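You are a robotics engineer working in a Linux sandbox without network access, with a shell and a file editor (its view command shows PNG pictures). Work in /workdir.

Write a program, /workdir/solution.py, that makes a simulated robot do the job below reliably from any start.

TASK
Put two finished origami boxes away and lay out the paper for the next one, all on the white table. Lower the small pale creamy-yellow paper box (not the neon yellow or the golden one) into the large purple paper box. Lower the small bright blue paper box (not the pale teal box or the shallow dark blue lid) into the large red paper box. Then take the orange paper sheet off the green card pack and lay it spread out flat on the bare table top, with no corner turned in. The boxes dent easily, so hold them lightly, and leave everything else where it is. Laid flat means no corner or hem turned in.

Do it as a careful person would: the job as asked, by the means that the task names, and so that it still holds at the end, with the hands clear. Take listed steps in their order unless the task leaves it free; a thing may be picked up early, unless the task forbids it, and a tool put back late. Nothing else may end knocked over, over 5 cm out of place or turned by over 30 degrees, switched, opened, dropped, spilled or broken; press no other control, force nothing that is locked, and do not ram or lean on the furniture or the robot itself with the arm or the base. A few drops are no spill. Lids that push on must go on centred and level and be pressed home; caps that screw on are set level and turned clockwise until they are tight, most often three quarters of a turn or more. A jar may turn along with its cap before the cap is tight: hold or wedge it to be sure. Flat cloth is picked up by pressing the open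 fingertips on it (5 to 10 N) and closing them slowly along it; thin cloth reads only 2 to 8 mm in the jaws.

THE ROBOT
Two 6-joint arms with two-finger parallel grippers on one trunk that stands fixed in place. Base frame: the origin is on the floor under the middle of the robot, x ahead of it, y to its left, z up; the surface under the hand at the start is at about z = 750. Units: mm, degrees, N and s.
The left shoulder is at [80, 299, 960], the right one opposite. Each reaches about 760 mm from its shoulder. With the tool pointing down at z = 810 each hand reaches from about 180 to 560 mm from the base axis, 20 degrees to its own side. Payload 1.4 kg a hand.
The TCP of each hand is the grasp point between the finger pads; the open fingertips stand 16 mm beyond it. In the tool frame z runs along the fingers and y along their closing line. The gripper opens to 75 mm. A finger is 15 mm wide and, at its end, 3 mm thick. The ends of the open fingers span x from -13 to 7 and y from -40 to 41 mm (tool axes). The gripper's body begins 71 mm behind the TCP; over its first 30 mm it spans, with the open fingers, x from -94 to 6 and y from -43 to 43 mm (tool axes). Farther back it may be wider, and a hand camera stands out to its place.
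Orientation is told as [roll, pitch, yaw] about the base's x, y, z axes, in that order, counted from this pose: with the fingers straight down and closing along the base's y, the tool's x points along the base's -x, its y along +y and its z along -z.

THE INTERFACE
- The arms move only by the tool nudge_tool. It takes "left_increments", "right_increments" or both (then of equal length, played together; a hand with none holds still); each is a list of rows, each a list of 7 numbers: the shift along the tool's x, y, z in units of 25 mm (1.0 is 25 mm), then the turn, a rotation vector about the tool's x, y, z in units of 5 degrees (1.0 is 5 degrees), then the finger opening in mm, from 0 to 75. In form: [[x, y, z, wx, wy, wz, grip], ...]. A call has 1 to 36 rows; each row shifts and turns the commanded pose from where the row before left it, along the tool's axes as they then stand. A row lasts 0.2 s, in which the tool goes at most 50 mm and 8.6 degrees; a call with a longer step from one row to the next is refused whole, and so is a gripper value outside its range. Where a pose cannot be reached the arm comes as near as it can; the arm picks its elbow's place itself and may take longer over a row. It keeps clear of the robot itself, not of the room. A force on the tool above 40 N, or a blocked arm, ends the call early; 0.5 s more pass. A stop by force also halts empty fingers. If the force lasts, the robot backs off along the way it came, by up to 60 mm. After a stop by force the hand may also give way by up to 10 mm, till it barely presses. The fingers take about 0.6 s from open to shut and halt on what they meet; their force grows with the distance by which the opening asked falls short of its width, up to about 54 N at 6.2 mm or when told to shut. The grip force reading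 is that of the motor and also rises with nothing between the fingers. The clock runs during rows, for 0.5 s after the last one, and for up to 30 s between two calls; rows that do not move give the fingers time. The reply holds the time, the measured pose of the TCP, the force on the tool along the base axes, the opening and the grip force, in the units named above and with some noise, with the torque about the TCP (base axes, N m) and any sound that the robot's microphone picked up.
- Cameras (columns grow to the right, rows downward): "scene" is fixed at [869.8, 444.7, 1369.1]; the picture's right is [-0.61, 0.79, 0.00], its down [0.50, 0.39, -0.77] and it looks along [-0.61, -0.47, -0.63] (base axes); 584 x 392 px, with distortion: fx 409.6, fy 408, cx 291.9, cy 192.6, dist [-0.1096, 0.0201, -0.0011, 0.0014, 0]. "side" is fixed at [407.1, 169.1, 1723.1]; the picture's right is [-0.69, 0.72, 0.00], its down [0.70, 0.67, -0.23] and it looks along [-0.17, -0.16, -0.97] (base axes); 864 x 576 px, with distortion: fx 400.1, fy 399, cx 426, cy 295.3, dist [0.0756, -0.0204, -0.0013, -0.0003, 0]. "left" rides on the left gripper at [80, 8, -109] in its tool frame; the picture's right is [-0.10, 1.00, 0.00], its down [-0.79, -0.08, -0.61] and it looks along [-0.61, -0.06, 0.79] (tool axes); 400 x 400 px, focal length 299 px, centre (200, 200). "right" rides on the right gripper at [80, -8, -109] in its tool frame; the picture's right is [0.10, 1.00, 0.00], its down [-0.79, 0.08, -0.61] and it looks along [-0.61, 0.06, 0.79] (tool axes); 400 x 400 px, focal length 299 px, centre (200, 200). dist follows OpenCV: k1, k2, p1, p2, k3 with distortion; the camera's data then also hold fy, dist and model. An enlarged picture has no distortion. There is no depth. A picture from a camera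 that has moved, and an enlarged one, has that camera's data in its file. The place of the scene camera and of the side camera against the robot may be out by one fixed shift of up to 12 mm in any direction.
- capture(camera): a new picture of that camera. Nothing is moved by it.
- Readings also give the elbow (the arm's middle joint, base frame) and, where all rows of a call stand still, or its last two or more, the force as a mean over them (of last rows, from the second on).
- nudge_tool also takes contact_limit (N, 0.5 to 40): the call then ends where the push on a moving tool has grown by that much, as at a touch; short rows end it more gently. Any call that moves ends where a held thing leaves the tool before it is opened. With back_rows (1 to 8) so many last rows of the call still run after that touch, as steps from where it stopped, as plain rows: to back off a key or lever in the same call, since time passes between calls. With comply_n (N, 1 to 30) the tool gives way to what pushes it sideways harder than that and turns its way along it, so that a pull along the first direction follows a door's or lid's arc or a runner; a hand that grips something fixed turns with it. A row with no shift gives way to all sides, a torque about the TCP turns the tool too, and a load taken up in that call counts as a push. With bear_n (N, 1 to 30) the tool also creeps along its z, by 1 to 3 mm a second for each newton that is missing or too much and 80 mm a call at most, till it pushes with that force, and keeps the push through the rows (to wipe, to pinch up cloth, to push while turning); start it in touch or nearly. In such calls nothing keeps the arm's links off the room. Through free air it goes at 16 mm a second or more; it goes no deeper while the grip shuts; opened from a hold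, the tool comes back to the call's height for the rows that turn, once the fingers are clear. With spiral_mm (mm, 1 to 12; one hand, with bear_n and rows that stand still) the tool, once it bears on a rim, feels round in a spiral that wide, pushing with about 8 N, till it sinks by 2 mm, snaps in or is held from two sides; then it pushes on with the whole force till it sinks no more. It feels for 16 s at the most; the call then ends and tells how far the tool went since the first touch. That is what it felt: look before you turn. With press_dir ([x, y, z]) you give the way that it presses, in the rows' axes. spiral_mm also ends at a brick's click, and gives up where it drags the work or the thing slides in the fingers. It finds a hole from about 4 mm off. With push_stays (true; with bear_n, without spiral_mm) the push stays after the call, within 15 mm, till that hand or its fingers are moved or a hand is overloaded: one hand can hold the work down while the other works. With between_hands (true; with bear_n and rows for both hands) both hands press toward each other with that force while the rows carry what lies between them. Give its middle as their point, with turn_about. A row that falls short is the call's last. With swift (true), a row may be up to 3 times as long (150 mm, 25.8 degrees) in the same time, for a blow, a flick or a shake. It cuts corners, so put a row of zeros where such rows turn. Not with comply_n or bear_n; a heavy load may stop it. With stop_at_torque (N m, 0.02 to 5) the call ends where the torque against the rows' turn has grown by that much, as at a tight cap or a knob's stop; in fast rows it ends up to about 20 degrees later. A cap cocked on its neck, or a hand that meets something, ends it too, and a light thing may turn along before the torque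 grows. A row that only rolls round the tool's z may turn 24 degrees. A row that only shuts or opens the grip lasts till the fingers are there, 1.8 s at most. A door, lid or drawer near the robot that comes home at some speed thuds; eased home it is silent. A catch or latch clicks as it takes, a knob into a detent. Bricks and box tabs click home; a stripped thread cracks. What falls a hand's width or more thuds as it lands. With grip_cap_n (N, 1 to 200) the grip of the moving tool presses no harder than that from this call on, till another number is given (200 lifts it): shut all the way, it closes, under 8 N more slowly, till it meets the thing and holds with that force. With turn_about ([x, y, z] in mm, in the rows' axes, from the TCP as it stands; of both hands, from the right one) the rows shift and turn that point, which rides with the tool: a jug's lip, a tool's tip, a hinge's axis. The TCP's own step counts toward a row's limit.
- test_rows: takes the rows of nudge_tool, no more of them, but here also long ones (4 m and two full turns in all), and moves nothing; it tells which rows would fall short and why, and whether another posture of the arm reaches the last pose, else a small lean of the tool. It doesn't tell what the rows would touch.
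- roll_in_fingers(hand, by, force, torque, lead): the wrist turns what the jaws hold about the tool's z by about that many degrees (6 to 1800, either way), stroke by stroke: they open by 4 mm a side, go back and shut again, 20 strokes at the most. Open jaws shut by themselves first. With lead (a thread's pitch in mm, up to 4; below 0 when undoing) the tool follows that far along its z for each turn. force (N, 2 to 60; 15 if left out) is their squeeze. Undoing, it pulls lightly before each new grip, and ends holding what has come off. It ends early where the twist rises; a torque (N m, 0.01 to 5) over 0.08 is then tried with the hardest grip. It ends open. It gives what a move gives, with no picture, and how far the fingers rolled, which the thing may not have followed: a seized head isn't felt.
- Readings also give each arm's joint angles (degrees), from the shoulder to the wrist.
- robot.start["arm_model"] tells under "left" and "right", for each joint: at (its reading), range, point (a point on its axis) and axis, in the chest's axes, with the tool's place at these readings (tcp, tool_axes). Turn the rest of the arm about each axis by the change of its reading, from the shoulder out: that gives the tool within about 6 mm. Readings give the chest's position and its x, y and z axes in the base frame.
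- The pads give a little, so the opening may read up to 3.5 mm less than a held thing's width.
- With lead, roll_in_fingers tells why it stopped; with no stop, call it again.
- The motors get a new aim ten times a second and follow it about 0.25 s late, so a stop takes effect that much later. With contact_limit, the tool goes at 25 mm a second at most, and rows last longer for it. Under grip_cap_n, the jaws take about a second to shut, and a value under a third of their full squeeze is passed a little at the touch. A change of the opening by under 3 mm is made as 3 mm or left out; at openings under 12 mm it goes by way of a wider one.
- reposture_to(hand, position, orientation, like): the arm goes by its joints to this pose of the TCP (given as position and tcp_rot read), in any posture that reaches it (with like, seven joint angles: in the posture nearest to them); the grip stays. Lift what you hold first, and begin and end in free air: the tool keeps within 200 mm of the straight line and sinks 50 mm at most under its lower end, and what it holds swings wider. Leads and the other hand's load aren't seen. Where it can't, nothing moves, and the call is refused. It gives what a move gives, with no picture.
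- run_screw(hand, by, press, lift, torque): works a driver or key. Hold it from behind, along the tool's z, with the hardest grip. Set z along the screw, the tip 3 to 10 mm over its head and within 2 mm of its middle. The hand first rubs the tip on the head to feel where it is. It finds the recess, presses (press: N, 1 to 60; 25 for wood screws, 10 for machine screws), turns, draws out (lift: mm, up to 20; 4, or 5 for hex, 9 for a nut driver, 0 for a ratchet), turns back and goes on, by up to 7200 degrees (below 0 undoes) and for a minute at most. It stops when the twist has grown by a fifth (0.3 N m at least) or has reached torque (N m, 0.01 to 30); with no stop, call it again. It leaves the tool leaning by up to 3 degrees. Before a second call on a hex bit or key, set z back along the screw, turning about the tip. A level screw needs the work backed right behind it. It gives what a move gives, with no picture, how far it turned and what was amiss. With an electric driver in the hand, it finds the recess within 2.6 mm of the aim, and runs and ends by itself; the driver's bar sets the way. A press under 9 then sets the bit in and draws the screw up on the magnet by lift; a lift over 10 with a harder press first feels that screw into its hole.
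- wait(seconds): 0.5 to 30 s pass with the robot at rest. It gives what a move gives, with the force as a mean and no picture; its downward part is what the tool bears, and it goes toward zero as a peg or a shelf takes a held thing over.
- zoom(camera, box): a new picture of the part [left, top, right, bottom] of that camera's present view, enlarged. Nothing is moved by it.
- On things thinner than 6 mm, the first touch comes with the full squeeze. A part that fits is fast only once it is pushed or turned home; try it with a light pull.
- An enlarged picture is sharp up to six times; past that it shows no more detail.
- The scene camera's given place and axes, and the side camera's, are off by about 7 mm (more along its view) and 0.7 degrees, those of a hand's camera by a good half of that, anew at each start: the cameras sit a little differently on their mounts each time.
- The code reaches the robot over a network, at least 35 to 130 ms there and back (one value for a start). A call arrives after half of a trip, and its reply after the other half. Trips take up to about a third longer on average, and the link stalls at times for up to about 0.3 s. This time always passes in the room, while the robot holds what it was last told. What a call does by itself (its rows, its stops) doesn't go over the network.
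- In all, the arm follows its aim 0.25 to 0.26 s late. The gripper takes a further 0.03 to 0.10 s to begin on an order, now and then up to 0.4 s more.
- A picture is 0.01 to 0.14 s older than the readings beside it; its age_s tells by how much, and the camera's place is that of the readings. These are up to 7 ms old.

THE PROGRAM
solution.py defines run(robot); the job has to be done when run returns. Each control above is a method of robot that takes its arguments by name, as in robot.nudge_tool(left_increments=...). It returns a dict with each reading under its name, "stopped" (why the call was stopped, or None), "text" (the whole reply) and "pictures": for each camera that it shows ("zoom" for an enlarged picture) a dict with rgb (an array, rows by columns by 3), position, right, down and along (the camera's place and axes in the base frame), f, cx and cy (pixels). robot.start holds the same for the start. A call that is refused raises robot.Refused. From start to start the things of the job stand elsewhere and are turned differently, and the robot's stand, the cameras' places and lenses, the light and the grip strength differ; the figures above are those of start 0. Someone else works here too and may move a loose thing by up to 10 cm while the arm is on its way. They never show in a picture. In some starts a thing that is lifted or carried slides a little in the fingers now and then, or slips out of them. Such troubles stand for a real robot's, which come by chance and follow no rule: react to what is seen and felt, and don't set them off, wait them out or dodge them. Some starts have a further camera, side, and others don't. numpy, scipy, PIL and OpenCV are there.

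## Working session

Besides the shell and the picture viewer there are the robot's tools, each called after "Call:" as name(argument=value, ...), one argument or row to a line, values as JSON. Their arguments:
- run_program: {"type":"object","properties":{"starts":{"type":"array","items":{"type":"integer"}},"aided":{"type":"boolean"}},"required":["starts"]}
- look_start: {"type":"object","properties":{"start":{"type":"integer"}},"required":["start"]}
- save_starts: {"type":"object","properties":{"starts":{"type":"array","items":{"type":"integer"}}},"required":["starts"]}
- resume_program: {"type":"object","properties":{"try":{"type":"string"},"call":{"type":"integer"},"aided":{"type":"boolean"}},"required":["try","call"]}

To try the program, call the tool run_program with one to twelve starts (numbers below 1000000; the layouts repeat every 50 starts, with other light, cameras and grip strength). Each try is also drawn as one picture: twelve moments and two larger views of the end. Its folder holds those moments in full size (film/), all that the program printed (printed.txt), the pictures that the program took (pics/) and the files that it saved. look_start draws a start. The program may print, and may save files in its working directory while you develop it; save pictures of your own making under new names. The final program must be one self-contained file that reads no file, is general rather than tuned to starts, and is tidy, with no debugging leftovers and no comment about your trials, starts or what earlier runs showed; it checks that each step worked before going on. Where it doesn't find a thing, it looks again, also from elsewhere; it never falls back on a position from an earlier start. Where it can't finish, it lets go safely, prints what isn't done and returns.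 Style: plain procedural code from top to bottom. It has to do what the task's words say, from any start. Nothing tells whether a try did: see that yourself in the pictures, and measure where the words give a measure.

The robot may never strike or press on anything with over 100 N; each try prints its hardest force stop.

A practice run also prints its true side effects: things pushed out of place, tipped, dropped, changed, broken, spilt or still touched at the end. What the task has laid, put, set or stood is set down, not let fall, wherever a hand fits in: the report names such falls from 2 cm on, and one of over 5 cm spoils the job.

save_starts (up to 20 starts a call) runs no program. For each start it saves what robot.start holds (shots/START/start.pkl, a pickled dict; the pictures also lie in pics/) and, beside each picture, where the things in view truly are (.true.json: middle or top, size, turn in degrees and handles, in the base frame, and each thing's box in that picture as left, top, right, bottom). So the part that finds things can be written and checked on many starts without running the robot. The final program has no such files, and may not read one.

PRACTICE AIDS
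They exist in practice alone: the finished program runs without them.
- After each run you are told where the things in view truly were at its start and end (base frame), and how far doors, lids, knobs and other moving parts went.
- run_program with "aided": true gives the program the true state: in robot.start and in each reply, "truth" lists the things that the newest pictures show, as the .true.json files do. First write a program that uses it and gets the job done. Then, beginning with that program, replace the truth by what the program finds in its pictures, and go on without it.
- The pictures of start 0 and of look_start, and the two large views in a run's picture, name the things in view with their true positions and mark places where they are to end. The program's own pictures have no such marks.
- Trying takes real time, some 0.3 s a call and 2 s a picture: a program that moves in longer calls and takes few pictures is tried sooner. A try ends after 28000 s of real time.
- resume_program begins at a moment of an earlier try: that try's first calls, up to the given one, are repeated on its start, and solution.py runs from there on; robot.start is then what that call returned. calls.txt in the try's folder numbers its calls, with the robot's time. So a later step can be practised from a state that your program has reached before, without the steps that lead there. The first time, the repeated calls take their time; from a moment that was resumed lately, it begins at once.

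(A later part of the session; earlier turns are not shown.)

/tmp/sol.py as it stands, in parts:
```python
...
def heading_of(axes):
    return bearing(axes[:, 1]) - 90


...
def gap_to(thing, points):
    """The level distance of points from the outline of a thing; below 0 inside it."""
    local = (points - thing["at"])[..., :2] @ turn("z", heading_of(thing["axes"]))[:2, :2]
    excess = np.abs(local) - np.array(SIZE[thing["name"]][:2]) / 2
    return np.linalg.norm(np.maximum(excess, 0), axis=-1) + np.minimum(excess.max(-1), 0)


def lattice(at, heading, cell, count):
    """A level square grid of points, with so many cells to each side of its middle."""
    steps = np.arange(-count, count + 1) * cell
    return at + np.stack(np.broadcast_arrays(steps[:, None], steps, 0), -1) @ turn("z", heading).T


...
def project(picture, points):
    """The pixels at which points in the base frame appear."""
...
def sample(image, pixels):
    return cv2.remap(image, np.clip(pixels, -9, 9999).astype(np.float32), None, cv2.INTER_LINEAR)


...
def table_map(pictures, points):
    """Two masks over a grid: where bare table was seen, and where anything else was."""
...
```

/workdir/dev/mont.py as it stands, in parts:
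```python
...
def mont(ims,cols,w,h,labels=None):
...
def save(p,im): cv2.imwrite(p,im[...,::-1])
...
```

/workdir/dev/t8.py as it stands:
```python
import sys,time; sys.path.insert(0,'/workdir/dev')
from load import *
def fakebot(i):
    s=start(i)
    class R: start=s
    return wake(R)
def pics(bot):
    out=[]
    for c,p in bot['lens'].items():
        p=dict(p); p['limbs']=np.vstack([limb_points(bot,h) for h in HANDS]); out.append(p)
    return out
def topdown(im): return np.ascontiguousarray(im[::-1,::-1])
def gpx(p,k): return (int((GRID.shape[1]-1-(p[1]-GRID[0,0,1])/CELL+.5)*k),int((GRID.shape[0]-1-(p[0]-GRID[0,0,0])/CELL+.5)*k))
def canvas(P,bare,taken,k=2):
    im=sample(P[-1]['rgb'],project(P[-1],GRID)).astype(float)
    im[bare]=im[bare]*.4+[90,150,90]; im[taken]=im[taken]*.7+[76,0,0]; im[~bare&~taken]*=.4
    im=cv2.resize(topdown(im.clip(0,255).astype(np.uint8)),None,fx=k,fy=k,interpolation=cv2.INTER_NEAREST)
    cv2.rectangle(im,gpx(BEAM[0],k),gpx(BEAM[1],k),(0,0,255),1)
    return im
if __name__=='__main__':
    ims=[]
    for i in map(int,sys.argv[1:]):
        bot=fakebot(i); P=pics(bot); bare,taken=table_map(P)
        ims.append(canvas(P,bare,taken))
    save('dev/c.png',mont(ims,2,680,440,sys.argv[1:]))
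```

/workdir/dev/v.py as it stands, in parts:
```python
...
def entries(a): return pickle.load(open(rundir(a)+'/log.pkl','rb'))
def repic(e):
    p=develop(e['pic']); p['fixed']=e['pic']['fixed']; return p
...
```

```bash
cd /workdir && cat src/e_plan.py src/f_box.py
```

```text
# ---------------------------------------------------------------- planning for the boxes

def top_of(thing):
    return corners(thing["name"], thing["at"], thing["axes"])[:, 2].max()


def pose_cost(bot, hand, tip, axes, reserve=6):
    """The arm's strain at a pose, plus the nearness of its camera to what is under it."""
    camera = tip + axes @ CAMERA
    floor = max([TABLE + 13] + [top_of(thing) for thing in bot["things"].values()
                                if gap_to(thing, camera) < CAMERA_RADIUS + 20])
    return float(strain(bot["arm"][hand], tip, axes, reserve)[0]
                 + ramp(camera[2] - CAMERA_RADIUS - floor, 20, 2 + reserve))


def pinch_pose(box, grasp):
    """The pose in which the fingers straddle one wall of a box."""
    frame = facing(box["axes"], grasp["heading"])
    _, width, height = SIZE[box["name"]]
    ahead = PINCH_DEPTH * np.tan(np.radians(grasp["lean"])) / 2
    tip = box["at"] + frame @ [ahead, grasp["side"] * (width / 2 - 0.5), height - PINCH_DEPTH]
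    across, along = frame[:, 1], pointing(heading_of(frame), grasp["lean"])[:, 2]
    along = along - across * (across @ along)
    along /= np.linalg.norm(along)
    return tip, np.array([np.cross(across, along), across, along]).T


def hold_of(box, tip, axes):
    """The pose of a box in tool axes, from the fingertips."""
    return {"name": box["name"], "at": axes.T @ (box["at"] - tip),
            "axes": axes.T @ facing(box["axes"], heading_of(axes))}


def seat_pose(bot, hand, hold, seat, headings, reserve=6):
    """The cheapest pose that stands the held box on a seat: cost, fingertips, axes.

    The box sits a little off centre to leave room for the outer finger, and may be
    pitched by a few degrees where the arm cannot reach otherwise.
    """
    best = (np.inf, None, None)
    for heading, pitch in itertools.product(headings, (0, -4, 4, -8, 8)):
        penalty = (pitch / 4) ** 2
        if penalty < best[0]:
            frame = facing(seat["axes"], heading) @ turn("y", pitch)
            axes = frame @ hold["axes"].T
            raised = 3.5 + 27 * np.sin(np.radians(abs(pitch)))
            at = seat["at"] + frame[:, 1] * 1.5 * np.sign(hold["at"][1]) + UP * raised
            tip = at - axes @ hold["at"]
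            cost = penalty + max(pose_cost(bot, hand, tip + UP * lift, axes, reserve)
                                 for lift in (0, 55))
            if cost < best[0]:
                best = (cost, tip, axes)
    return best


def quarters(thing):
    return [heading_of(thing["axes"]) + 90 * k for k in range(4)]


def grasps(bot, box):
    """Every way of pinching the box that an arm can reach, the cheapest first."""
    found = []
    for hand, heading, side, lean in itertools.product(HANDS, quarters(box), (-1, 1), LEANS):
        grasp = {"hand": hand, "heading": heading, "side": side, "lean": lean}
        tip, axes = pinch_pose(box, grasp)
        outer = tip + side * axes[:, 1] * (STRADDLE / 2 + 3)
        crowded = sum(gap_to(thing, outer) < 10 and top_of(thing) > tip[2] - 4
                      for thing in bot["things"].values() if thing["name"] != box["name"])
        cost = (pose_cost(bot, hand, tip, axes) + 3 * crowded + (lean / 50) ** 2
                + pose_cost(bot, hand, tip + UP * 50, axes) / 2)
        if np.isfinite(cost):
            found.append(dict(grasp, cost=cost, hold=hold_of(box, tip, axes)))
    return sorted(found, key=lambda grasp: grasp["cost"])


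def best_grasp(bot, choices, seat):
    """The cheapest of the grasps with which the box can also be seated: cost, grasp."""
    best = (np.inf, None)
    for grasp in choices:
        if grasp["cost"] < best[0]:
            cost = grasp["cost"] + seat_pose(bot, grasp["hand"], grasp["hold"], seat, quarters(seat))[0]
            if cost < best[0]:
                best = (cost, grasp)
    return best


def plan_halfway(bot, choices, name, seat, pictures):
    """One of the grasps and a bare spot to stand the box on: cost, grasp, spot.

    The cost is over 20 if no second grasp could seat the box from there.
    """
    points = lattice(np.array([420.0, 0.0, TABLE]), 0, CELL, 150)
    room = ndimage.distance_transform_edt(table_map(pictures, points)[0]) * CELL
    places = [(place, free) for place, free
              in zip(points[::10, ::10].reshape(-1, 3), room[::10, ::10].ravel())
              if free > 55 and 240 < place[0] < 580 and abs(place[1]) < 600]
    places.sort(key=lambda entry: apart(entry[0], seat["at"]) / 5 - min(entry[1], 85))
    best = (np.inf, None, None)
    for (place, free), angle in itertools.product(places[:14], (0, 30, 60)):
        spot = {"name": name, "at": place, "axes": turn("z", angle)}
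        cost, grasp = best_grasp(bot, choices, spot)
        cost += (max(85 - free, 0) / 30) ** 2
        if cost < best[0]:
            cost += min(best_grasp(bot, grasps(bot, spot), seat)[0], 20)
            if cost < best[0]:
                best = (cost, grasp, spot)
    return best


def plan_move(bot, box, seat, pictures):
    """A grasp and where to go with it: the seat or a spot halfway; Nones if neither."""
    choices = grasps(bot, box)
    grasp = best_grasp(bot, choices, seat)[1]
    if grasp:
        return grasp, seat
    cost, grasp, spot = plan_halfway(bot, choices, box["name"], seat, pictures)
    return (grasp, spot) if cost < 20 else (None, None)


# ---------------------------------------------------------------- handling the boxes

def others(name):
    return [other for other in BOXES if other != name]


def held_box(bot, hand, hold):
    tip, axes = tool(bot, hand)
    return {"name": hold["name"], "at": tip + axes @ hold["at"], "axes": axes @ hold["axes"]}


def check_hold(bot, hand, hold, picture, behind=()):
    """How the box now sits in the fingers, or None if it is not in them."""
    box, (tip, axes) = held_box(bot, hand, hold), tool(bot, hand)
    signs = evidence(picture, box["name"], behind)
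    fit = refine(picture, signs, box["name"], box["at"], box["axes"], (4, 2, 4, 2, 4, 2))
    if fit["match"] < 0.92:
        for pitch, shift in itertools.product((0, -20, 20), ((0, 0, 0), (0, 0, -8), (9, 0, 0), (-9, 0, 0))):
            swing = box["axes"] @ turn("y", pitch) @ box["axes"].T
            at = tip + swing @ (box["at"] - tip) + box["axes"] @ shift
            other = refine(picture, signs, box["name"], at, swing @ box["axes"], (8, 2, 8, 3, 12, 3))
            if other["match"] > fit["match"] + 0.015:
                fit = other
    along, across, up = np.abs(fit["axes"].T @ (tip - fit["at"]))
    _, width, height = SIZE[box["name"]]
    pinched = along < width / 2 + 6 and abs(across - width / 2) < 7 and up < height + 3
    return hold_of(fit, tip, axes) if pinched and fit["match"] > 0.8 and fit["seen"] > 0.15 else None


def pinch(bot, hand):
    """Close on a wall with a few newtons, by an opening just short of shut."""
    for _ in range(3):
        set_fingers(bot, hand, PINCH)
        if bot["reading"][hand + "_grip_force"] > 0.8:
            return
        set_fingers(bot, hand, 13)
    set_fingers(bot, hand, 0, grip_cap_n=3)


def withdraw(bot, hand):
    """Let go and draw the fingers straight up."""
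    set_fingers(bot, hand, LET_GO)
    rise(bot, hand, tool(bot, hand)[0][2] + 50, step=8)
    set_fingers(bot, hand, STRADDLE)


def approach(bot, box, grasp):
    """Bring the open fingers astride the wall in steps, looking after each.

    Returns the box as last seen (None if lost) and whether the fingers got there.
    """
    hand, name = grasp["hand"], box["name"]
    tip, axes = pinch_pose(box, grasp)
    planned = pose_cost(bot, hand, tip, axes)
    if not go_to(bot, hand, tip - axes[:, 2] * 60 + UP * 45, axes, STRADDLE):
        return None, False
    for back, lift in ((25, 25), (8, 17), (0, 0), (0, 0)):
        seen = follow(look(bot, hand), box, behind=others(name))
        if seen is None:
            return None, False
        moved, box = apart(seen["at"], box["at"]), seen
        bot["things"][name] = box
        tip, axes = pinch_pose(box, grasp)
        if back > 20:
            unfit = moved > 45 or pose_cost(bot, hand, tip, axes) > planned + 0.3
        else:
            unfit = moved > 12 or np.isinf(pose_cost(bot, hand, tip, axes, 0))
        if unfit or np.linalg.norm(spin_between(tool(bot, hand)[1], axes)) > 25:
            return box, False
        aim = tip - axes[:, 2] * back + UP * lift
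        miss = facing(box["axes"], grasp["heading"]).T @ (tool(bot, hand)[0] - aim)
        if (np.abs(miss) > (6, 2.5, 3)).any() and not move(bot, hand, aim, axes, 2.5, step=10):
            return None, False
    return box, True


def lift(bot, box, grasp):
    """Pinch the wall between the fingers and lift the box; how it is held, or None."""
    hand = grasp["hand"]
    hold = hold_of(box, *tool(bot, hand))
    hold["at"][1] = -grasp["side"] * (SIZE[box["name"]][1] / 2 - 0.5)
    pinch(bot, hand)
    del bot["things"][box["name"]]
    rise(bot, hand, tool(bot, hand)[0][2] + max(CARRY_HEIGHT - box["at"][2], 25), step=10)
    return check_hold(bot, hand, hold, look(bot, hand))


def lower(bot, hand, hold, seat):
    """Carry the held box to its seat and lower it, steering by the hand's camera.

    The seat is a large box, or a bare spot named after the held box. Returns whether
    the box got there, and how it is held (None if it has slipped out).
    """
    boxed = seat["name"] != hold["name"]
    _, tip, axes = seat_pose(bot, hand, hold, seat, quarters(seat), reserve=0)
    if tip is None:
        return False, hold
    heading, height = heading_of(axes), CARRY_HEIGHT - TABLE
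    hover = tip + UP * height - axes[:, 2] * [50, 50, 0]
    going = travel(bot, hand, hover, axes, hover[2] - 6)
    stages, corrections = [50, 43, 20, 0], 0
    while stages or not going:
        picture = look(bot, hand)
        sunk = boxed and height < 40
        hold = check_hold(bot, hand, hold, picture, [seat["name"]] if sunk else [])
        if hold is None or not going:
            return False, hold
        if boxed and not sunk:
            seen = follow(picture, seat, behind=others(seat["name"]))
            bot["things"][seat["name"]] = seen or seat
            if seen is None or apart(seen["at"], seat["at"]) > (45 if height > 60 else 15):
                return False, hold
            seat = seen
        _, tip, axes = seat_pose(bot, hand, hold, seat, [heading], reserve=0)
        if tip is None:
            return False, hold
        here, turned = tool(bot, hand)
        askew = apart(here, tip) > 3 or np.linalg.norm(spin_between(turned, axes)) > 4
        if stages[0] == 20 and boxed and askew and corrections < 4:
            corrections += 1
        else:
            height = stages.pop(0)
        going = move(bot, hand, tip + UP * height, axes, 2.0, step=8)
    return True, hold


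def deliver(bot, hand, hold, goal, seat, pictures):
    """Stand the held box on its goal, or else on a bare spot, and let go."""
    for attempt in range(6):
        seated, hold = lower(bot, hand, hold, goal)
        if seated or hold is None:
            break
        if goal["name"] == seat["name"] and attempt < 3:
            goal = bot["things"][seat["name"]]
            if attempt == 1:
                views = [look(bot, camera) for camera in bot["lens"]]
                goal = best_of(views, seat["name"]) or goal
        else:
            grasp = {"hand": hand, "hold": hold, "cost": 0}
            goal = plan_halfway(bot, [grasp], hold["name"], seat, pictures)[2] or goal
    if hold is None:
        print("The box has slipped out of the fingers.")
    withdraw(bot, hand)


def stands_inside(picture, name, seat):
    """Whether a picture shows a small box standing in the large one; None if unclear."""
    seat = follow(picture, seat, behind=others(seat["name"]))
    if seat is None or seat["seen"] < 0.4:
        return None
    rim = corners(seat["name"], seat["at"], seat["axes"])[1::2]
    mouth = polygon(picture["hue"].shape, project(picture, rim))
    signs = evidence(picture, name)
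    signs[grow(~mouth, 2) & (signs < 0)] = 0
    fit = refine(picture, signs, name, seat["at"] + UP, seat["axes"], (6, 6, 1, 1, 1, 10))
    return fit["match"] > 0.85 and fit["seen"] > 0.2


def is_stowed(bot, name, seat):
    """Look closely into the large box, from more places while the pictures disagree."""
    verdicts = []
    for pictures in close_views(bot, seat["at"] + UP * 20, 110):
        verdicts += [stands_inside(picture, name, seat) for picture in pictures]
        if (True in verdicts) != (False in verdicts):
            break
    return verdicts.count(True) > verdicts.count(False)


def stow(bot, name, large):
    """Put a small box into a large one; True once it is seen standing in it."""
    for _ in range(12):
        pictures = overview(bot)
        seat, box = find(bot, large, pictures), bot["things"].get(name)
        if seat is None:
            print(f"The {large} box is nowhere to be seen.")
            return False
        if (merit(box) < 0.6 or gap_to(seat, box["at"]) < 25) and is_stowed(bot, name, seat):
            return True
        box = find(bot, name, pictures)
        if box is None:
            print(f"The {name} box is nowhere to be seen.")
            return False
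        bot["things"].update({name: box, large: seat})
        for _ in range(4):
            grasp, goal = plan_move(bot, box, seat, pictures)
            if grasp is None:
                print(f"No arm can bring the {name} box to the {large} one.")
                return False
            box, astride = approach(bot, box, grasp)
            if astride or box is None:
                break
        if astride:
            hold = lift(bot, box, grasp)
            if hold:
                deliver(bot, grasp["hand"], hold, goal, seat, pictures)
            else:
                print(f"The {name} box did not come up with the fingers.")
                withdraw(bot, grasp["hand"])
    return False
```

```bash
cd /workdir && cat src/g_sheet.py src/z_run.py; cat dev/dbg.py dev/mk.sh dev/v.py dev/load.py
```

```text
# ---------------------------------------------------------------- the sheet

def find_pack(picture, near):
    """The card pack close to a point, or None; its label is as white as the table."""
    signs = evidence(picture, "pack", ["sheet"])
    votes = np.maximum(signs, -0.3)
    best = (-np.inf, None, None)
    for heading in range(0, 180, 4):
        points = lattice(np.array([near[0], near[1], TABLE + 7]), heading, 4, 60)
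        scores = cv2.blur(sample(votes, project(picture, points)), (37, 53))[27:-27, 27:-27]
        cell = np.unravel_index(scores.argmax(), scores.shape)
        if scores[cell] > best[0]:
            best = (scores[cell], points[27:, 27:][cell] - UP * 7, turn("z", heading))
    pack = refine(picture, signs, "pack", *best[1:], (8, 8, 0.1, 0.1, 0.1, 3))
    return pack if pack["match"] > 0.4 and pack["seen"] > 0.06 else None


def drape(pack, points):
    """The height of the sheet at points on or beside the pack."""
    return TABLE + SIZE["pack"][2] * np.clip(1 - gap_to(pack, points) / 70, 0, 1)


def sight_sheet(picture, sheet_near, pack_near):
    """The sheet and the pack as one picture shows them, or Nones."""
    sheet = locate(picture, "sheet", TABLE + 7, sheet_near, 220)
    pack = find_pack(picture, pack_near) if merit(sheet) > 0.6 else None
    if pack is None:
        return None, None
    heights = drape(pack, corners("sheet", sheet["at"], sheet["axes"]))
    at = ground(picture, project(picture, sheet["at"]), heights.mean())
    slant = (0.5 if picture["fixed"] else 3) + np.ptp(heights) / 4
    signs = evidence(picture, "sheet")
    return refine(picture, signs, "sheet", at, sheet["axes"], (9, 9, 0.1, slant, slant, 5)), pack


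def register(picture, seen, sheet):
    """The picture with its camera shifted, so that it shows the sheet where another does."""
    swing = sheet["axes"] @ facing(seen["axes"], heading_of(sheet["axes"])).T
    return dict(picture, axes=swing @ picture["axes"],
                position=sheet["at"] + swing @ (picture["position"] - seen["at"]))


def surroundings(pictures, sheet, pack):
    """Maps on a grid round the sheet, in its own axes, for planning its way.

    room: the gap to anything but bare table that it would have with its middle there;
    toll: the cost of passing there; firm: where it lies level enough to press on.
    """
    points = lattice(sheet["at"] * [1, 1, 0] + UP * TABLE, heading_of(sheet["axes"]), CELL, 100)
    bare, taken = table_map(pictures, points)
    covered, to_pack = gap_to(sheet, points) < 6, gap_to(pack, points)
    free = (bare | covered) & (to_pack > 0)
    half = SIZE["sheet"][0] / 2
    room = ndimage.distance_transform_cdt(np.pad(free, 1))[1:-1, 1:-1] * CELL - half
    beside = ~free & (to_pack > 25)
    burden = 300.0 * (beside & taken) + 12 * beside + (to_pack < 0)
    toll = 1 + ndimage.uniform_filter(burden, int(2 * half / CELL) + 4)
    firm = (to_pack < -18) | (to_pack > 45)
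    inner = np.s_[28:-28:2, 28:-28:2]
    return {"room": room[inner], "toll": toll[inner], "firm": firm[inner],
            "clear": room[100, 100] > 9}


def neighbours(costs):
    """The least of the costs beside each cell, and of those across its corners."""
    padded = np.pad(costs, ((0, 0), (1, 1), (1, 1)), constant_values=np.inf)
    along = np.minimum(padded[:, :-2], padded[:, 2:])
    across = np.minimum(padded[:, 1:-1, :-2], padded[:, 1:-1, 2:])
    return np.minimum(along[..., 1:-1], across), np.minimum(along[..., :-2], along[..., 2:])


def plan_stroke(bot, maps, sheet):
    """The first stroke on the cheapest way to a roomy spot: hand, axes, points; or None.

    A stroke keeps one heading and one place on the sheet, and never crosses the pack's
    edge. The cost to go is found for each of them by spreading it from the good spots.
    """
    middle = len(maps["room"]) // 2
    points = lattice(sheet["at"], heading_of(sheet["axes"]), STRIDE, middle)
    presses, efforts = [], []
    for hand, heading in itertools.product(HANDS, range(-135, 180, 45)):
        reach = np.maximum(*(strain(bot["arm"][hand], points.reshape(-1, 3) + UP * lift,
                                    pointing(heading)) for lift in (0, 45)))
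        reach = np.where(maps["firm"], reach.reshape(points.shape[:2]), np.inf)
        for cell in PRESS_CELLS if np.isfinite(reach).any() else ():
            presses.append((hand, pointing(heading), cell))
            efforts.append(maps["toll"] + np.abs(cell).max() / 20
                           + ndimage.shift(reach, np.negative(cell), order=0, cval=np.inf))
    if not presses:
        return None
    efforts = np.array(efforts, np.float32)
    resting = (80 * ramp(maps["room"], 45, 13)).astype(np.float32)
    to_go = np.full_like(efforts, np.inf)
    for _ in range(90):
        loose = np.minimum(resting, to_go.min(0) + 25)
        straight, diagonal = neighbours(to_go)
        cheaper = efforts + np.minimum(np.minimum(straight, diagonal + 0.41 * efforts), loose)
        if np.array_equal(cheaper, to_go):
            break
        to_go = cheaper
    straight, diagonal = neighbours(to_go[:, middle - 1:middle + 2, middle - 1:middle + 2])
    opening = efforts[:, middle, middle] + np.minimum(straight, diagonal)[:, 1, 1]
    if np.isinf(opening.min()):
        return None
    costs, (hand, axes, cell) = to_go[opening.argmin()], presses[opening.argmin()]
    route = [(middle, middle)]
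    while True:
        row, column = route[-1]
        onward = min(((row + i, column + j) for i, j in itertools.product((0, -1, 1), repeat=2)
                      if (i or j) and 0 <= min(row + i, column + j) <= max(row + i, column + j) <= 2 * middle),
                     key=lambda place: costs[place])
        if len(route) > 1 and loose[row, column] <= costs[onward]:
            break
        route.append(onward)
    return hand, axes, [points[row + cell[0], column + cell[1]] for row, column in route]


def study(bot, sheet, pack):
    """Map the table round the sheet, from more places until it is laid or a stroke is found.

    Returns the sheet, the pack, the maps (None if those were not seen) and the stroke.
    """
    registered, maps, stroke = [], None, None
    for pictures in close_views(bot, sheet["at"], 380):
        for picture in pictures:
            seen, seen_pack = sight_sheet(picture, sheet["at"], (pack or sheet)["at"])
            if seen and not registered:
                sheet, pack = seen, seen_pack
            if seen:
                registered.append(register(picture, seen, sheet))
        if registered:
            maps = surroundings(registered, sheet, pack)
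            stroke = None if maps["clear"] else plan_stroke(bot, maps, sheet)
            if stroke or maps["clear"]:
                break
    return sheet, pack, maps, stroke


def aim_stroke(bot, maps, sheet, stroke):
    """Hover over the stroke's start and plan it anew from where the hand sees the sheet."""
    mapped = sheet["at"]
    for _ in range(4):
        hand, axes, points = stroke
        hovers = [points[0] + UP * 70 + axes[:, 0] * back for back in (60, 30, 0)]
        hover = next((p for p in hovers if strain(bot["arm"][hand], p, axes)[0] < 3), hovers[-1])
        seen = go_to(bot, hand, hover, axes, OPEN) and follow(look(bot, hand), sheet)
        if not seen or apart(seen["at"], mapped) > 70:
            return None
        sheet = dict(seen, axes=facing(seen["axes"], heading_of(sheet["axes"])))
        stroke = plan_stroke(bot, maps, sheet)
        if stroke is None or (stroke[0] == hand and np.allclose(stroke[1], axes)):
            break
    return stroke


def drag(bot, hand, axes, points):
    """Press the fingertips on the first point, draw them along the others, and lift."""
    still = [[0.0] * 6 + [float(SLIDE_OPENING)]] * 12
    if (go_to(bot, hand, points[0] + UP * 45, axes, SLIDE_OPENING)
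            and move(bot, hand, points[0] + UP * 18, axes, 3, step=10)
            and play(bot, hand, still, bear_n=SLIDE_PUSH)):
        for point in points[:0:-4][::-1]:
            tip, turned = tool(bot, hand)
            if not glide(bot, hand, np.array([*point[:2], tip[2]]), turned, 8, bear_n=SLIDE_PUSH):
                break
    rise(bot, hand, TABLE + 60, step=8)


def lay_sheet(bot):
    """Slide the sheet off the pack; True once it is seen flat with bare table all round."""
    pack = None
    for _ in range(10):
        sheet = find(bot, "sheet", overview(bot))
        if sheet is None:
            print("The orange sheet is nowhere to be seen.")
            return False
        sheet, pack, maps, stroke = study(bot, sheet, pack)
        if maps and maps["clear"]:
            return sheet["match"] > 0.9 and sheet["seen"] > 0.9
        if stroke is None:
            print("No way was found to slide the sheet to a bare spot.")
            return False
        stroke = aim_stroke(bot, maps, sheet, stroke)
        if stroke:
            drag(bot, *stroke)
    return False


# ---------------------------------------------------------------- the job

def wake(robot):
    """Everything that the program keeps track of."""
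    start = robot.start
    return {"robot": robot, "reading": start, "reading_at_start": start, "things": {},
            "arm": {hand: read_arm(start, hand) for hand in HANDS},
            "grip": {hand: float(min(start[hand + "_grip_width"], OPEN)) for hand in HANDS},
            "mount": {hand: np.zeros(3) for hand in HANDS},
            "lens": {camera: develop(picture) for camera, picture in start["pictures"].items()
                     if camera not in HANDS}}


def run(robot):
    bot = wake(robot)
    calibrate_hands(bot)
    for name, large in (("pale yellow", "purple"), ("blue", "red")):
        if not stow(bot, name, large):
            print(f"Not done: the {name} box is not in the {large} box.")
    if not lay_sheet(bot):
        print("Not done: the orange sheet does not lie flat on the bare table.")
    for hand in HANDS:
        park(bot, hand)


# ================= development only =================
import pickle, time
np.set_printoptions(precision=1, suppress=True, linewidth=220)
DBG = {"truth": {}, "log": [], "verbose": False}
TRUE_NAMES = {'pale yellow':'pale yellow paper box','blue':'blue paper box','purple':'purple large paper box','red':'red large paper box','sheet':'orange paper sheet','pack':'sealed card pack'}
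class Spy:
    def __init__(s, r): s.r = r; s.start = r.start; s.Refused = r.Refused; s.n = 0
    def __getattr__(s, k):
        f = getattr(s.r, k)
        def g(**kw):
            o = f(**kw); s.n += 1; DBG['n'] = s.n
            for t in o.get('truth', []): DBG['truth'][t['name']] = t
            DBG['fresh'] = [t['name'] for t in o.get('truth', [])]
            if o.get('heard'): dlog('HEARD', o['heard'])
            for key in o:
                if 'out of reach' in key: dlog('REACH', key, o[key])
            DBG['t'] = o.get('time_s', DBG.get('t'))
            return o
        return g
DLINES = []
def dlog(*a): DLINES.append('[%s|%s] ' % (DBG.get('n'), DBG.get('t')) + ' '.join(str(x) for x in a))
def dtrue(n):
    t = DBG['truth'].get(TRUE_NAMES[n])
    if not t: return ''
    if n == 'sheet': return 'TRUE %s top %s open %s yaw %.0f' % (t['centre'], t['top_z'], t['lies_open'], (bearing(np.subtract(t['own_corners'][1], t['own_corners'][0])) + 45) % 90 - 45)
    return 'TRUE %s yaw %d tilt %s z %s' % (t['centre'][:2], (t['yaw'] + 45) % 90 - 45, t['tilt'], t['foot_top_z'])
def dthing(t):
    if t is None: return 'None'
    return '%s %s yaw %.0f up %s m %.2f s %.2f %s' % (t['name'], t['at'], (heading_of(t['axes']) + 45) % 90 - 45, np.degrees(t['axes'][:2, 2]), t.get('match', 0), t.get('seen', 0), dtrue(t['name']))
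def dwrap(name, after):
    if name not in globals(): return
    f = globals()[name]
    def g(*a, **k):
        o = f(*a, **k); after(o, *a, **k); return o
    globals()[name] = g
def d_look(o, bot, cam, part=None):
    DBG['log'].append(dict(cam=cam, n=DBG['n'], pic={k: v for k, v in o.items() if k not in ('even', 'hue', 'saturation', 'value')}, fits=[], truth=dict(DBG['truth']), tool={h: tool(bot, h) for h in HANDS}, reading={k: v for k, v in bot['reading'].items() if k not in ('pictures', 'truth', 'arm_model')}))
    o['entry'] = DBG['log'][-1]
def d_fit(pic, t):
    if t is not None and 'entry' in pic: pic['entry']['fits'].append({k: np.copy(v) if isinstance(v, np.ndarray) else v for k, v in t.items()})
dwrap('look', d_look)
dwrap('locate', lambda o, pic, *a, **k: d_fit(pic, o if merit(o) else None))
dwrap('follow', lambda o, pic, *a, **k: (dlog('  follow #%d' % (len(DBG['log']) - 1), dthing(o)), d_fit(pic, o)))
def d_hold(o, bot, hand, hold, pic, *a, **k):
    if o is None: return dlog('  hold None', dtrue(hold['name']))
    b = held_box(bot, hand, o); d_fit(pic, b); r = rate(pic, evidence(pic, b['name'], *a), b['name'], b['at'], b['axes'])
    dlog('  hold #%d' % (len(DBG['log']) - 1), 'tip in box', b['axes'].T @ (tool(bot, hand)[0] - b['at']), 'pitch %.0f' % np.degrees(np.arcsin(o['axes'][2, 0])), 'F', bot['reading'][hand + '_grip_force'], dthing(r))
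dwrap('check_hold', d_hold)
dwrap('find', lambda o, *a: dlog('find', dthing(o)))
dwrap('move', lambda o, bot, hand, tip, axes, *a, **k: dlog('    move', hand[0], tip, 'err', tool(bot, hand)[0] - tip, spin_between(axes, tool(bot, hand)[1]), '' if o else 'STOPPED ' + str(bot['reading']['stopped'])))
dwrap('set_fingers', lambda o, bot, hand, g, **k: dlog('    fingers', g, bot['reading'][hand + '_grip_width'], bot['reading'][hand + '_grip_force']))
dwrap('plan_move', lambda o, bot, box, *a: dlog('PLAN', box['name'], o[0] and '%s h %.0f side %d lean %d cost %.2f' % (o[0]['hand'], wrap(o[0]['heading']), o[0]['side'], o[0]['lean'], o[0]['cost']), o[1] and (o[1]['name'], o[1]['at'])))
dwrap('approach', lambda o, *a: dlog('APPROACH', o[0] is not None, o[1]))
dwrap('lift', lambda o, *a: dlog('LIFT', 'ok' if o else 'FAILED'))
dwrap('plan_stroke', lambda o, bot, maps, sheet: dlog('STROKE', o and (o[0], round(heading_of(o[1])), o[2][0], o[2][-1], len(o[2]))))
dwrap('sight_sheet', lambda o, pic, *a: (dlog('sight #%d' % (len(DBG['log']) - 1), pic['camera'], dthing(o[0]), '|', dthing(o[1])), d_fit(pic, o[0]), d_fit(pic, o[1])))
dwrap('surroundings', lambda o, pics, sheet, pack: (dlog('MAP clear', o['clear'], 'room', o['room'][36, 36], 'best', o['room'].max()), DBG['log'][-1].update(map=(table_map(pics, lattice(sheet['at'] * [1, 1, 0] + UP * TABLE, 0, 3, 140)), sheet, pack))))
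dwrap('glide', lambda o, bot, hand, tip, axes, *a, **k: k.get('bear_n') and dlog('    drag', tip, 'at', tool(bot, hand)[0], bot['reading'][hand + '_tcp_rot'], bot['reading'][hand + '_force']))
dwrap('is_stowed', lambda o, bot, n, seat: dlog('STOWED', o))
dwrap('stow', lambda o, bot, n, l: dlog('=== STOW', n, o))
dwrap('lay_sheet', lambda o, bot: dlog('=== SHEET', o))
dwrap('lower', lambda o, *a: dlog('LOWER', o[0], 'held' if o[1] else 'SLIPPED'))
dwrap('stands_inside', lambda o, pic, n, seat: dlog('INSIDE', o, dtrue(n), dtrue(seat['name'])))
dwrap('calibrate_hands', lambda o, bot: dlog('mount', bot['mount']))
_run = run
def run(robot):
    for t in robot.start.get('truth', []): DBG['truth'][t['name']] = t
    DBG['n'] = 0
    try: globals().get('dev_run', _run)(Spy(robot))
    finally:
        pickle.dump(DBG['log'], open('log.pkl', 'wb')); open('dbg.txt', 'w').write('\n'.join(DLINES) + '\n')
#!/bin/sh
# usage: mk.sh [final | extra.py]
cd /workdir
if [ "$1" = final ]; then cat src/[a-z]_*.py > solution.py; else cat src/[a-z]_*.py dev/dbg.py $1 > solution.py; fi
python3 -m py_compile solution.py && rm -rf __pycache__
import sys; sys.path.insert(0,'/workdir/dev')
from load import *
def rundir(a): return sorted(glob.glob('/workdir/runs/*'))[-int(a)] if len(a)<3 else glob.glob('/workdir/runs/'+a+'*')[0]
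def entries(a): return pickle.load(open(rundir(a)+'/log.pkl','rb'))
def repic(e):
    p=develop(e['pic']); p['fixed']=e['pic']['fixed']; return p
if __name__=='__main__':
    L=entries(sys.argv[1]); cols,w=map(int,sys.argv[2:4])
    idx=eval('list(range(len(L)))'+sys.argv[4]) if len(sys.argv)>4 and ':' in sys.argv[4] else eval(sys.argv[4]) if len(sys.argv)>4 else range(len(L))
    raw=len(sys.argv)>5
    save('/workdir/dev/c.png',mont([draw(L[i]['pic'],[] if raw else L[i]['fits'],1 if w<=420 else 1.5) for i in idx],cols,w,w,['%d %s'%(i,L[i]['cam']) for i in idx]))
import glob,sys,types,json,pickle,numpy as np,cv2
sys.path.insert(0,'/workdir/dev')
from mont import mont,save,truth,start
src=''.join(open(f).read() for f in sorted(glob.glob('/workdir/src/[a-z]_*.py')))
open('/tmp/sol.py','w').write(src)
exec(compile(src,'/tmp/sol.py','exec'),globals())
NAMES={'pale yellow':'pale yellow paper box','blue':'blue paper box','purple':'purple large paper box','red':'red large paper box','sheet':'orange paper sheet','pack':'sealed card pack'}
np.set_printoptions(precision=2,suppress=True,linewidth=200)
def true_thing(T,n):
    t=T[NAMES[n]]
    if n=='sheet':
        c=np.array(t['own_corners']); return dict(name=n,at=c.mean(0),axes=turn('z',bearing(c[1]-c[0])))
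    return dict(name=n,at=np.array([*t['centre'][:2],t['foot_top_z'][0]]),axes=turn('z',t['yaw']))
def draw(pic,ts,k=1):
    im=cv2.resize(pic['rgb'],None,fx=k,fy=k,interpolation=cv2.INTER_CUBIC)
    for t in ts:
        if t is None: continue
        uv=np.clip((project(pic,corners(t['name'],t['at'],t['axes']))+.5)*k-.5,-5000,5000)
        for a in range(8):
            for b in range(a):
                if (CORNERS[a]!=CORNERS[b]).sum()==1: cv2.line(im,*[tuple(np.round(uv[c]*4).astype(int).tolist()) for c in(a,b)],(255,255,255) if t['name'] in BOXES else (0,0,255),1,cv2.LINE_AA,2)
    return im
```

View /workdir/start0/pics/000_side.png

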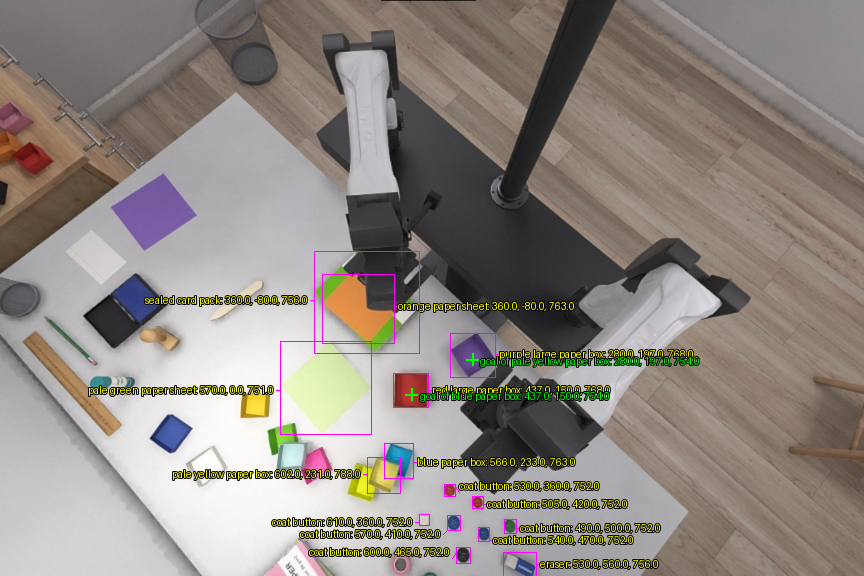

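```bash
cd /workdir && ls runs | tail -30; ls runs/021_start1; cat dev/e9.py; cat dev/e8.py; cat dev/t9.py; ls shots | head -3; ls shots/0; cat shots/0/pics/*side.true.json | python3 -m json.tool | head -150 | tr -d ' \n' | cut -c1-2500
```

```text
004_start11
005_start0
006_start0
007_start0
008_start0
009_start0
010_start0
011_start0
012_start3
013_start1
014_start1
015_start1
016_start1
016_start11
017_start11
018_start11
019_start11
020_start1
021_start1
calls.txt
dbg.txt
film
film.png
log.pkl
pics
printed.txt
solution.py

def dev_run(robot):
    start = robot.start
    bot = {"robot": robot, "reading": start, "things": {}, "arm": {h: read_arm(start, h) for h in HANDS}, "grip": {"left": 26., "right": 16.}, "mount": {h: np.zeros(3) for h in HANDS}}
    h = "right"
    def state():
        look(bot, "side"); t = DBG["truth"][TRUE_NAMES["sheet"]]
        return np.array(t["centre"]), bearing(np.subtract(t['own_corners'][1], t['own_corners'][0])), t["top_z"]
    c, y, _ = state(); sign = -1
    for g, heading in ((8, -45), (8, -45), (30, -45), (30, -45), (46, -45), (46, -45), (46, 0), (46, -90)):
        axes = pointing(heading); p = np.array([c[0] + 20, c[1], 750])
        bot["grip"][h] = float(g)
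        travel(bot, h, p + UP * 14, axes, 800)
        still = [[0.0] * 6 + [float(g)]] * 10; zs = [tool(bot, h)[0][2]]
        for k in range(3):
            play(bot, h, still, bear_n=2); zs.append(tool(bot, h)[0][2])
        t0 = tool(bot, h)[0]
        for k in (1, 2, 2):
            tip, turned = tool(bot, h)
            glide(bot, h, np.array([p[0], p[1] + sign * 50 * k, tip[2]]), turned, 12, bear_n=2)
        t1 = tool(bot, h)[0]; rot = bot["reading"][h + "_tcp_rot"]
        rise(bot, h, 790, step=10)
        c2, y2, top = state()
        print(g, heading, "z", np.array(zs), "tip moved", (t1 - t0)[:2], "sheet moved", (c2 - c)[:2], "turned %.1f" % wrap(y2 - y), "top", top, rot)
        c, y = c2, y2; sign = -sign

def dev_run(robot):
    start = robot.start
    bot = {"robot": robot, "reading": start, "things": {}, "arm": {h: read_arm(start, h) for h in HANDS}, "grip": {"left": 1.5, "right": 75.}, "mount": {h: np.zeros(3) for h in HANDS}}
    def show(s):
        look(bot, "scene"); print(s, tool(bot, "left")[0], bot["reading"]["left_tcp_rot"], bot["reading"]["left_elbow"], dtrue("purple"), dtrue("red"), dtrue("pale yellow"))
    show("start")
    P = way(bot["arm"]["left"], tool(bot, "left"), (np.array([343, 352.4, 833.2]), pointing(-7, 31)), 45)
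    for p, a in P[1:]:
        glide(bot, "left", p, a); show("step")
import sys,time; sys.path.insert(0,'/workdir/dev')
from t8 import *
ims=[]
cams=sys.argv[1].split(',')
for i in eval(sys.argv[2]):
    bot=fakebot(i); T=truth(i); P=[p for p,c in zip(pics(bot),bot['lens']) if c in cams]
    ts,tp=true_thing(T,'sheet'),true_thing(T,'pack'); tp['axes']=turn('z',T[NAMES['pack']]['yaw'])
    sheet=best_of(P,'sheet'); R=[]; t0=time.time()
    if sheet is None: print(i,'no sheet'); continue
    for p in P:
        s,k=sight_sheet(p,sheet['at'],sheet['at'])
        if s and not R: sheet,pack=s,k
        if s: R.append(register(p,s,sheet)); print(i,'sheet',(s['at']-ts['at']),'m %.2f'%s['match'],'pack rel',(k['at']-tp['at']-s['at']+ts['at'])[:2],'yaw %.0f'%((heading_of(k['axes'])-heading_of(tp['axes'])+90)%180-90),'m %.2f s %.2f'%(k['match'],k['seen']),end=' | ')
    if not R: print(i,'NO SIGHT'); continue
    maps=surroundings(R,sheet,pack)
    pts=lattice(sheet['at']*[1,1,0]+UP*750,0,3,140); b,t=table_map(R,pts)
    im=sample(R[0]['rgb'],project(R[0],pts)).astype(float); im[b]=im[b]*.4+[90,150,90]; im[t]=im[t]*.7+[76,0,0]; im[~b&~t]*=.4
    im=topdown(im.clip(0,255).astype(np.uint8)); c0=sheet['at'].copy()
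    px=lambda p:(int(140-(p[1]-c0[1])/3),int(140-(p[0]-c0[0])/3))
    def quad(t,col): cv2.polylines(im,[np.array([px(c) for c in corners(t['name'],t['at'],t['axes'])[[0,2,6,4]]])],True,col,1)
    quad(pack,(0,0,255)); off=ts['at']-sheet['at']
    cur=dict(sheet,at=sheet['at']+off)
    for n in range(5):
        t1=time.time(); st=plan_stroke(bot,maps,cur)
        if st is None: print('NO PLAN',end=''); break
        h,ax,pp=st; d=pp[-1]-pp[0]; print(h[0],round(heading_of(ax)),len(pp),'%.1fs'%(time.time()-t1),end='; ')
        cv2.polylines(im,[np.array([px(p-off) for p in pp])],False,(0,0,0),2)
        sh=np.round(turn('z',heading_of(cur['axes'])).T@d/STRIDE).astype(int)[:2]
        maps={k:ndimage.shift(v,-sh,order=0,cval={'room':-75,'toll':300,'firm':0}[k]) for k,v in maps.items()}
        cur=dict(cur,at=cur['at']+d); quad(dict(cur,at=cur['at']-off),(255,0,255))
        m=len(maps['room'])//2
        if maps['room'][m,m]>12: print('room',maps['room'][m,m],end=''); break
    print(); ims.append(im)
if ims: save('dev/c.png',mont(ims,4,340,340,[str(i) for i in eval(sys.argv[2])]))
0
1
10
pics
start.pkl
{"time_s":0.0,"things":[{"name":"paleyellowpaperbox","centre":[602.0,231.0,788.0],"size":[53.0,55.0,26.0],"yaw":-65.0,"tilt":0,"foot_top_z":[775.0,801.0],"box":[367,457,400,493]},{"name":"purplelargepaperbox","centre":[280.0,197.0,768.0],"size":[74.0,75.0,36.0],"yaw":167.0,"tilt":0,"foot_top_z":[750.0,786.0],"box":[450,333,495,377]},{"name":"bluepaperbox","centre":[566.0,233.0,763.0],"size":[56.0,55.0,26.0],"yaw":-64.0,"tilt":0,"foot_top_z":[750.0,775.0],"box":[384,443,413,478]},{"name":"redlargepaperbox","centre":[437.0,150.0,768.0],"size":[75.0,74.0,36.0],"yaw":-47.0,"tilt":0,"foot_top_z":[750.0,786.0],"box":[393,373,428,407]},{"name":"orangepapersheet","centre":[360.0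,-80.0,763.0],"corners":[[440.0,-150.0,763.0],[430.0,0.0,763.0],[280.0,-10.0,763.0],[290.0,-160.0,763.0]],"top_z":763.0,"own_corners":[[280.0,-10.0,763.0],[290.0,-160.0,763.0],[440.0,-150.0,763.0],[
```

```bash
cd /workdir && cat dev/t8.py; grep -E "sight|MAP|STROKE" runs/016_start1/dbg.txt | cut -c1-260 | head -30
```

```text
import sys,time; sys.path.insert(0,'/workdir/dev')
from load import *
def fakebot(i):
    s=start(i)
    class R: start=s
    return wake(R)
def pics(bot):
    out=[]
    for c,p in bot['lens'].items():
        p=dict(p); p['limbs']=np.vstack([limb_points(bot,h) for h in HANDS]); out.append(p)
    return out
def topdown(im): return np.ascontiguousarray(im[::-1,::-1])
def gpx(p,k): return (int((GRID.shape[1]-1-(p[1]-GRID[0,0,1])/CELL+.5)*k),int((GRID.shape[0]-1-(p[0]-GRID[0,0,0])/CELL+.5)*k))
def canvas(P,bare,taken,k=2):
    im=sample(P[-1]['rgb'],project(P[-1],GRID)).astype(float)
    im[bare]=im[bare]*.4+[90,150,90]; im[taken]=im[taken]*.7+[76,0,0]; im[~bare&~taken]*=.4
    im=cv2.resize(topdown(im.clip(0,255).astype(np.uint8)),None,fx=k,fy=k,interpolation=cv2.INTER_NEAREST)
    cv2.rectangle(im,gpx(BEAM[0],k),gpx(BEAM[1],k),(0,0,255),1)
    return im
if __name__=='__main__':
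    ims=[]
    for i in map(int,sys.argv[1:]):
        bot=fakebot(i); P=pics(bot); bare,taken=table_map(P)
        ims.append(canvas(P,bare,taken))
    save('dev/c.png',mont(ims,2,680,440,sys.argv[1:]))
[98|114.7] sight #34 scene sheet [375.1 -58.7 762.3] yaw 4 up [ 2.3 -1.5] m 0.96 s 0.98 TRUE [410.0, -80.0, 763.0] top 763.0 open 1.0 yaw 4 | pack [378.5 -61.3 750. ] yaw -0 up [ 0. -0.] m 0.63 s 0.23 TRUE [410.0, -80.0] yaw 0 tilt 0 z [750.0, 763.0]
[98|114.7] sight #34 side sheet [404.9 -71.3 762.5] yaw 4 up [-0.4 -1. ] m 0.96 s 0.98 TRUE [410.0, -80.0, 763.0] top 763.0 open 1.0 yaw 4 | pack [404.9 -70.5 750. ] yaw -0 up [ 0. -0.] m 0.70 s 0.21 TRUE [410.0, -80.0] yaw 0 tilt 0 z [750.0, 763.0]
[98|114.7] MAP clear False room -75.0 best 42.0
[98|114.7] STROKE ('right', -45, array([372.8, -22.7, 762.3]), array([ 335.4, -142.4,  762.3]), 14)
[101|125.2] STROKE ('right', -45, array([406.5, -37.1, 762.2]), array([ 371.5, -157.4,  762.2]), 14)
[119|159.8] sight #39 scene sheet [ 321.7 -191.2  754.7] yaw 4 up [ 2.4 -9.7] m 0.96 s 1.00 TRUE [361.0, -210.0, 759.0] top 769.0 open 1.0 yaw 5 | pack [406.6 -55.1 750. ] yaw -17 up [-0.  0.] m 0.62 s 0.59 TRUE [410.0, -80.0] yaw 0 tilt 0 z [750.0, 763.0]
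[119|159.8] sight #39 side sheet [ 355.8 -202.8  753.7] yaw 5 up [ 0.2 -7.2] m 0.97 s 0.99 TRUE [361.0, -210.0, 759.0] top 769.0 open 1.0 yaw 5 | pack [404.9 -73.  750. ] yaw 0 up [ 0. -0.] m 0.73 s 0.62 TRUE [410.0, -80.0] yaw 0 tilt 0 z [750.0, 763.0]
[119|159.8] MAP clear False room -34.5 best 60.0
[119|159.8] STROKE ('right', -45, array([ 321.7, -191.2,  754.7]), array([ 344.5, -388.1,  754.7]), 23)
[122|168.3] STROKE ('right', -45, array([ 359.8, -203. ,  759.5]), array([ 388.6, -399.1,  759.5]), 23)
[143|205.3] sight #44 scene None | None
[143|205.3] sight #44 side sheet [ 375.3 -392.5  750. ] yaw -13 up [ 0.1 -1.8] m 0.97 s 0.98 TRUE [380.0, -403.0, 751.0] top 755.0 open 1.0 yaw -13 | pack [404.8 -70.4 750. ] yaw 0 up [ 0. -0.] m 0.70 s 0.49 TRUE [410.0, -80.0] yaw 0 tilt 0 z [750.0, 763.0]
[143|205.3] MAP clear False room 6.0 best 64.5
[143|205.3] STROKE ('right', -90, array([ 375.3, -392.5,  750. ]), array([ 385. , -431.6,  750. ]), 5)
[146|213.5] STROKE ('right', -90, array([ 382.3, -402. ,  749.7]), array([ 392.7, -440.9,  749.7]), 5)
[161|238.6] sight #49 scene None | None
[161|238.6] sight #49 side sheet [ 383.3 -423.7  750. ] yaw -13 up [ 0.1 -1.7] m 0.97 s 0.99 TRUE [388.0, -435.0, 751.0] top 755.0 open 1.0 yaw -13 | pack [404.9 -70.4 750. ] yaw 0 up [-0. -0.] m 0.70 s 0.40 TRUE [410.0, -80.0] yaw 0 tilt 0 z [750.0, 763.0]
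[161|238.6] MAP clear False room 6.0 best 64.5
[161|238.6] STROKE ('right', -90, array([ 383.3, -423.7,  750. ]), array([ 384. , -460.8,  750. ]), 5)
[164|246.7] STROKE ('right', -90, array([ 390.8, -433.5,  749.9]), array([ 392.2, -470.6,  749.9]), 5)
[179|271.6] sight #54 scene None | None
[179|271.6] sight #54 side sheet [ 383.7 -453.6  750. ] yaw -12 up [ 0.1 -1.7] m 0.97 s 0.99 TRUE [389.0, -465.0, 751.0] top 755.0 open 1.0 yaw -13 | pack [404.9 -70.4 750. ] yaw -0 up [ 0. -0.] m 0.70 s 0.30 TRUE [410.0, -80.0] yaw 0 tilt 0 z [750.0, 763.0]
[179|271.6] MAP clear False room 6.0 best 60.0
[179|271.6] STROKE ('right', -90, array([ 383.7, -453.6,  750. ]), array([ 384.7, -490.7,  750. ]), 5)
[182|279.6] STROKE ('right', -90, array([ 390.9, -464.3,  750.2]), array([ 392.6, -501.4,  750.2]), 5)
[197|304.8] sight #59 scene None | None
[197|304.8] sight #59 side sheet [ 387.3 -482.8  750. ] yaw -13 up [ 0.2 -1.7] m 0.97 s 0.99 TRUE [392.0, -494.0, 751.0] top 755.0 open 1.0 yaw -12 | pack [405.  -70.4 750. ] yaw -0 up [ 0. -0.] m 0.70 s 0.21 TRUE [410.0, -80.0] yaw 0 tilt 0 z [750.0, 763.0]
[197|304.8] MAP clear False room 6.0 best 60.0
[197|304.8] STROKE ('right', -90, array([ 387.3, -482.8,  750. ]), array([ 388.3, -519.9,  750. ]), 5)
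[200|312.9] STROKE ('right', -90, array([ 394.5, -494. ,  750.2]), array([ 396.1, -531. ,  750.2]), 5)
```

```bash
cd /workdir && cat > dev/t10.py <<'EOF'
import sys; sys.path.insert(0,'/workdir/dev')
from v import *
L=entries(sys.argv[1]); ims=[]; lab=[]
for i in eval(sys.argv[2]):
    e=L[i]; p=repic(e)
    s=[f for f in e['fits'] if f['name']=='sheet']
    if not s: continue
    s=s[-1]
    pts=lattice(s['at'],heading_of(s['axes']),0.75,150)
    px=project(p,pts); im=sample(p['rgb'],px)
    b,t=table_map([p],pts); g=gap_to(s,pts)
    im2=im.astype(float); im2[b]=im2[b]*.4+[90,150,90]; im2[t]=im2[t]*.7+[76,0,0]; im2[~b&~t]*=.4
    ims+= [im,im2.clip(0,255).astype(np.uint8)]; lab+=['%d %s'%(i,e['cam']),'']
    print(i,e['cam'],' '.join('%d:%.2f/%.2f'%(r,t[(g>=r)&(g<r+2)].mean(),(~b&~t)[(g>=r)&(g<r+2)].mean()) for r in range(0,22,2)))
save('dev/c.png',mont(ims,4,301,301,lab))
EOF
python3 dev/t10.py 016_start1/ '[44,45,49,50,55]' 2>&1 | tail -8 || true
```

```text
Traceback (most recent call last):
  File "/workdir/dev/t10.py", line 3, in <module>
    L=entries(sys.argv[1]); ims=[]; lab=[]
  File "/workdir/dev/v.py", line 4, in entries
    def entries(a): return pickle.load(open(rundir(a)+'/log.pkl','rb'))
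                                       ~~~~^^^^^^^^^^^^^^^^^^^^^^^^^^^
NotADirectoryError: [Errno 20] Not a directory: '/workdir/runs/016_start1/dbg.txt/log.pkl'
```

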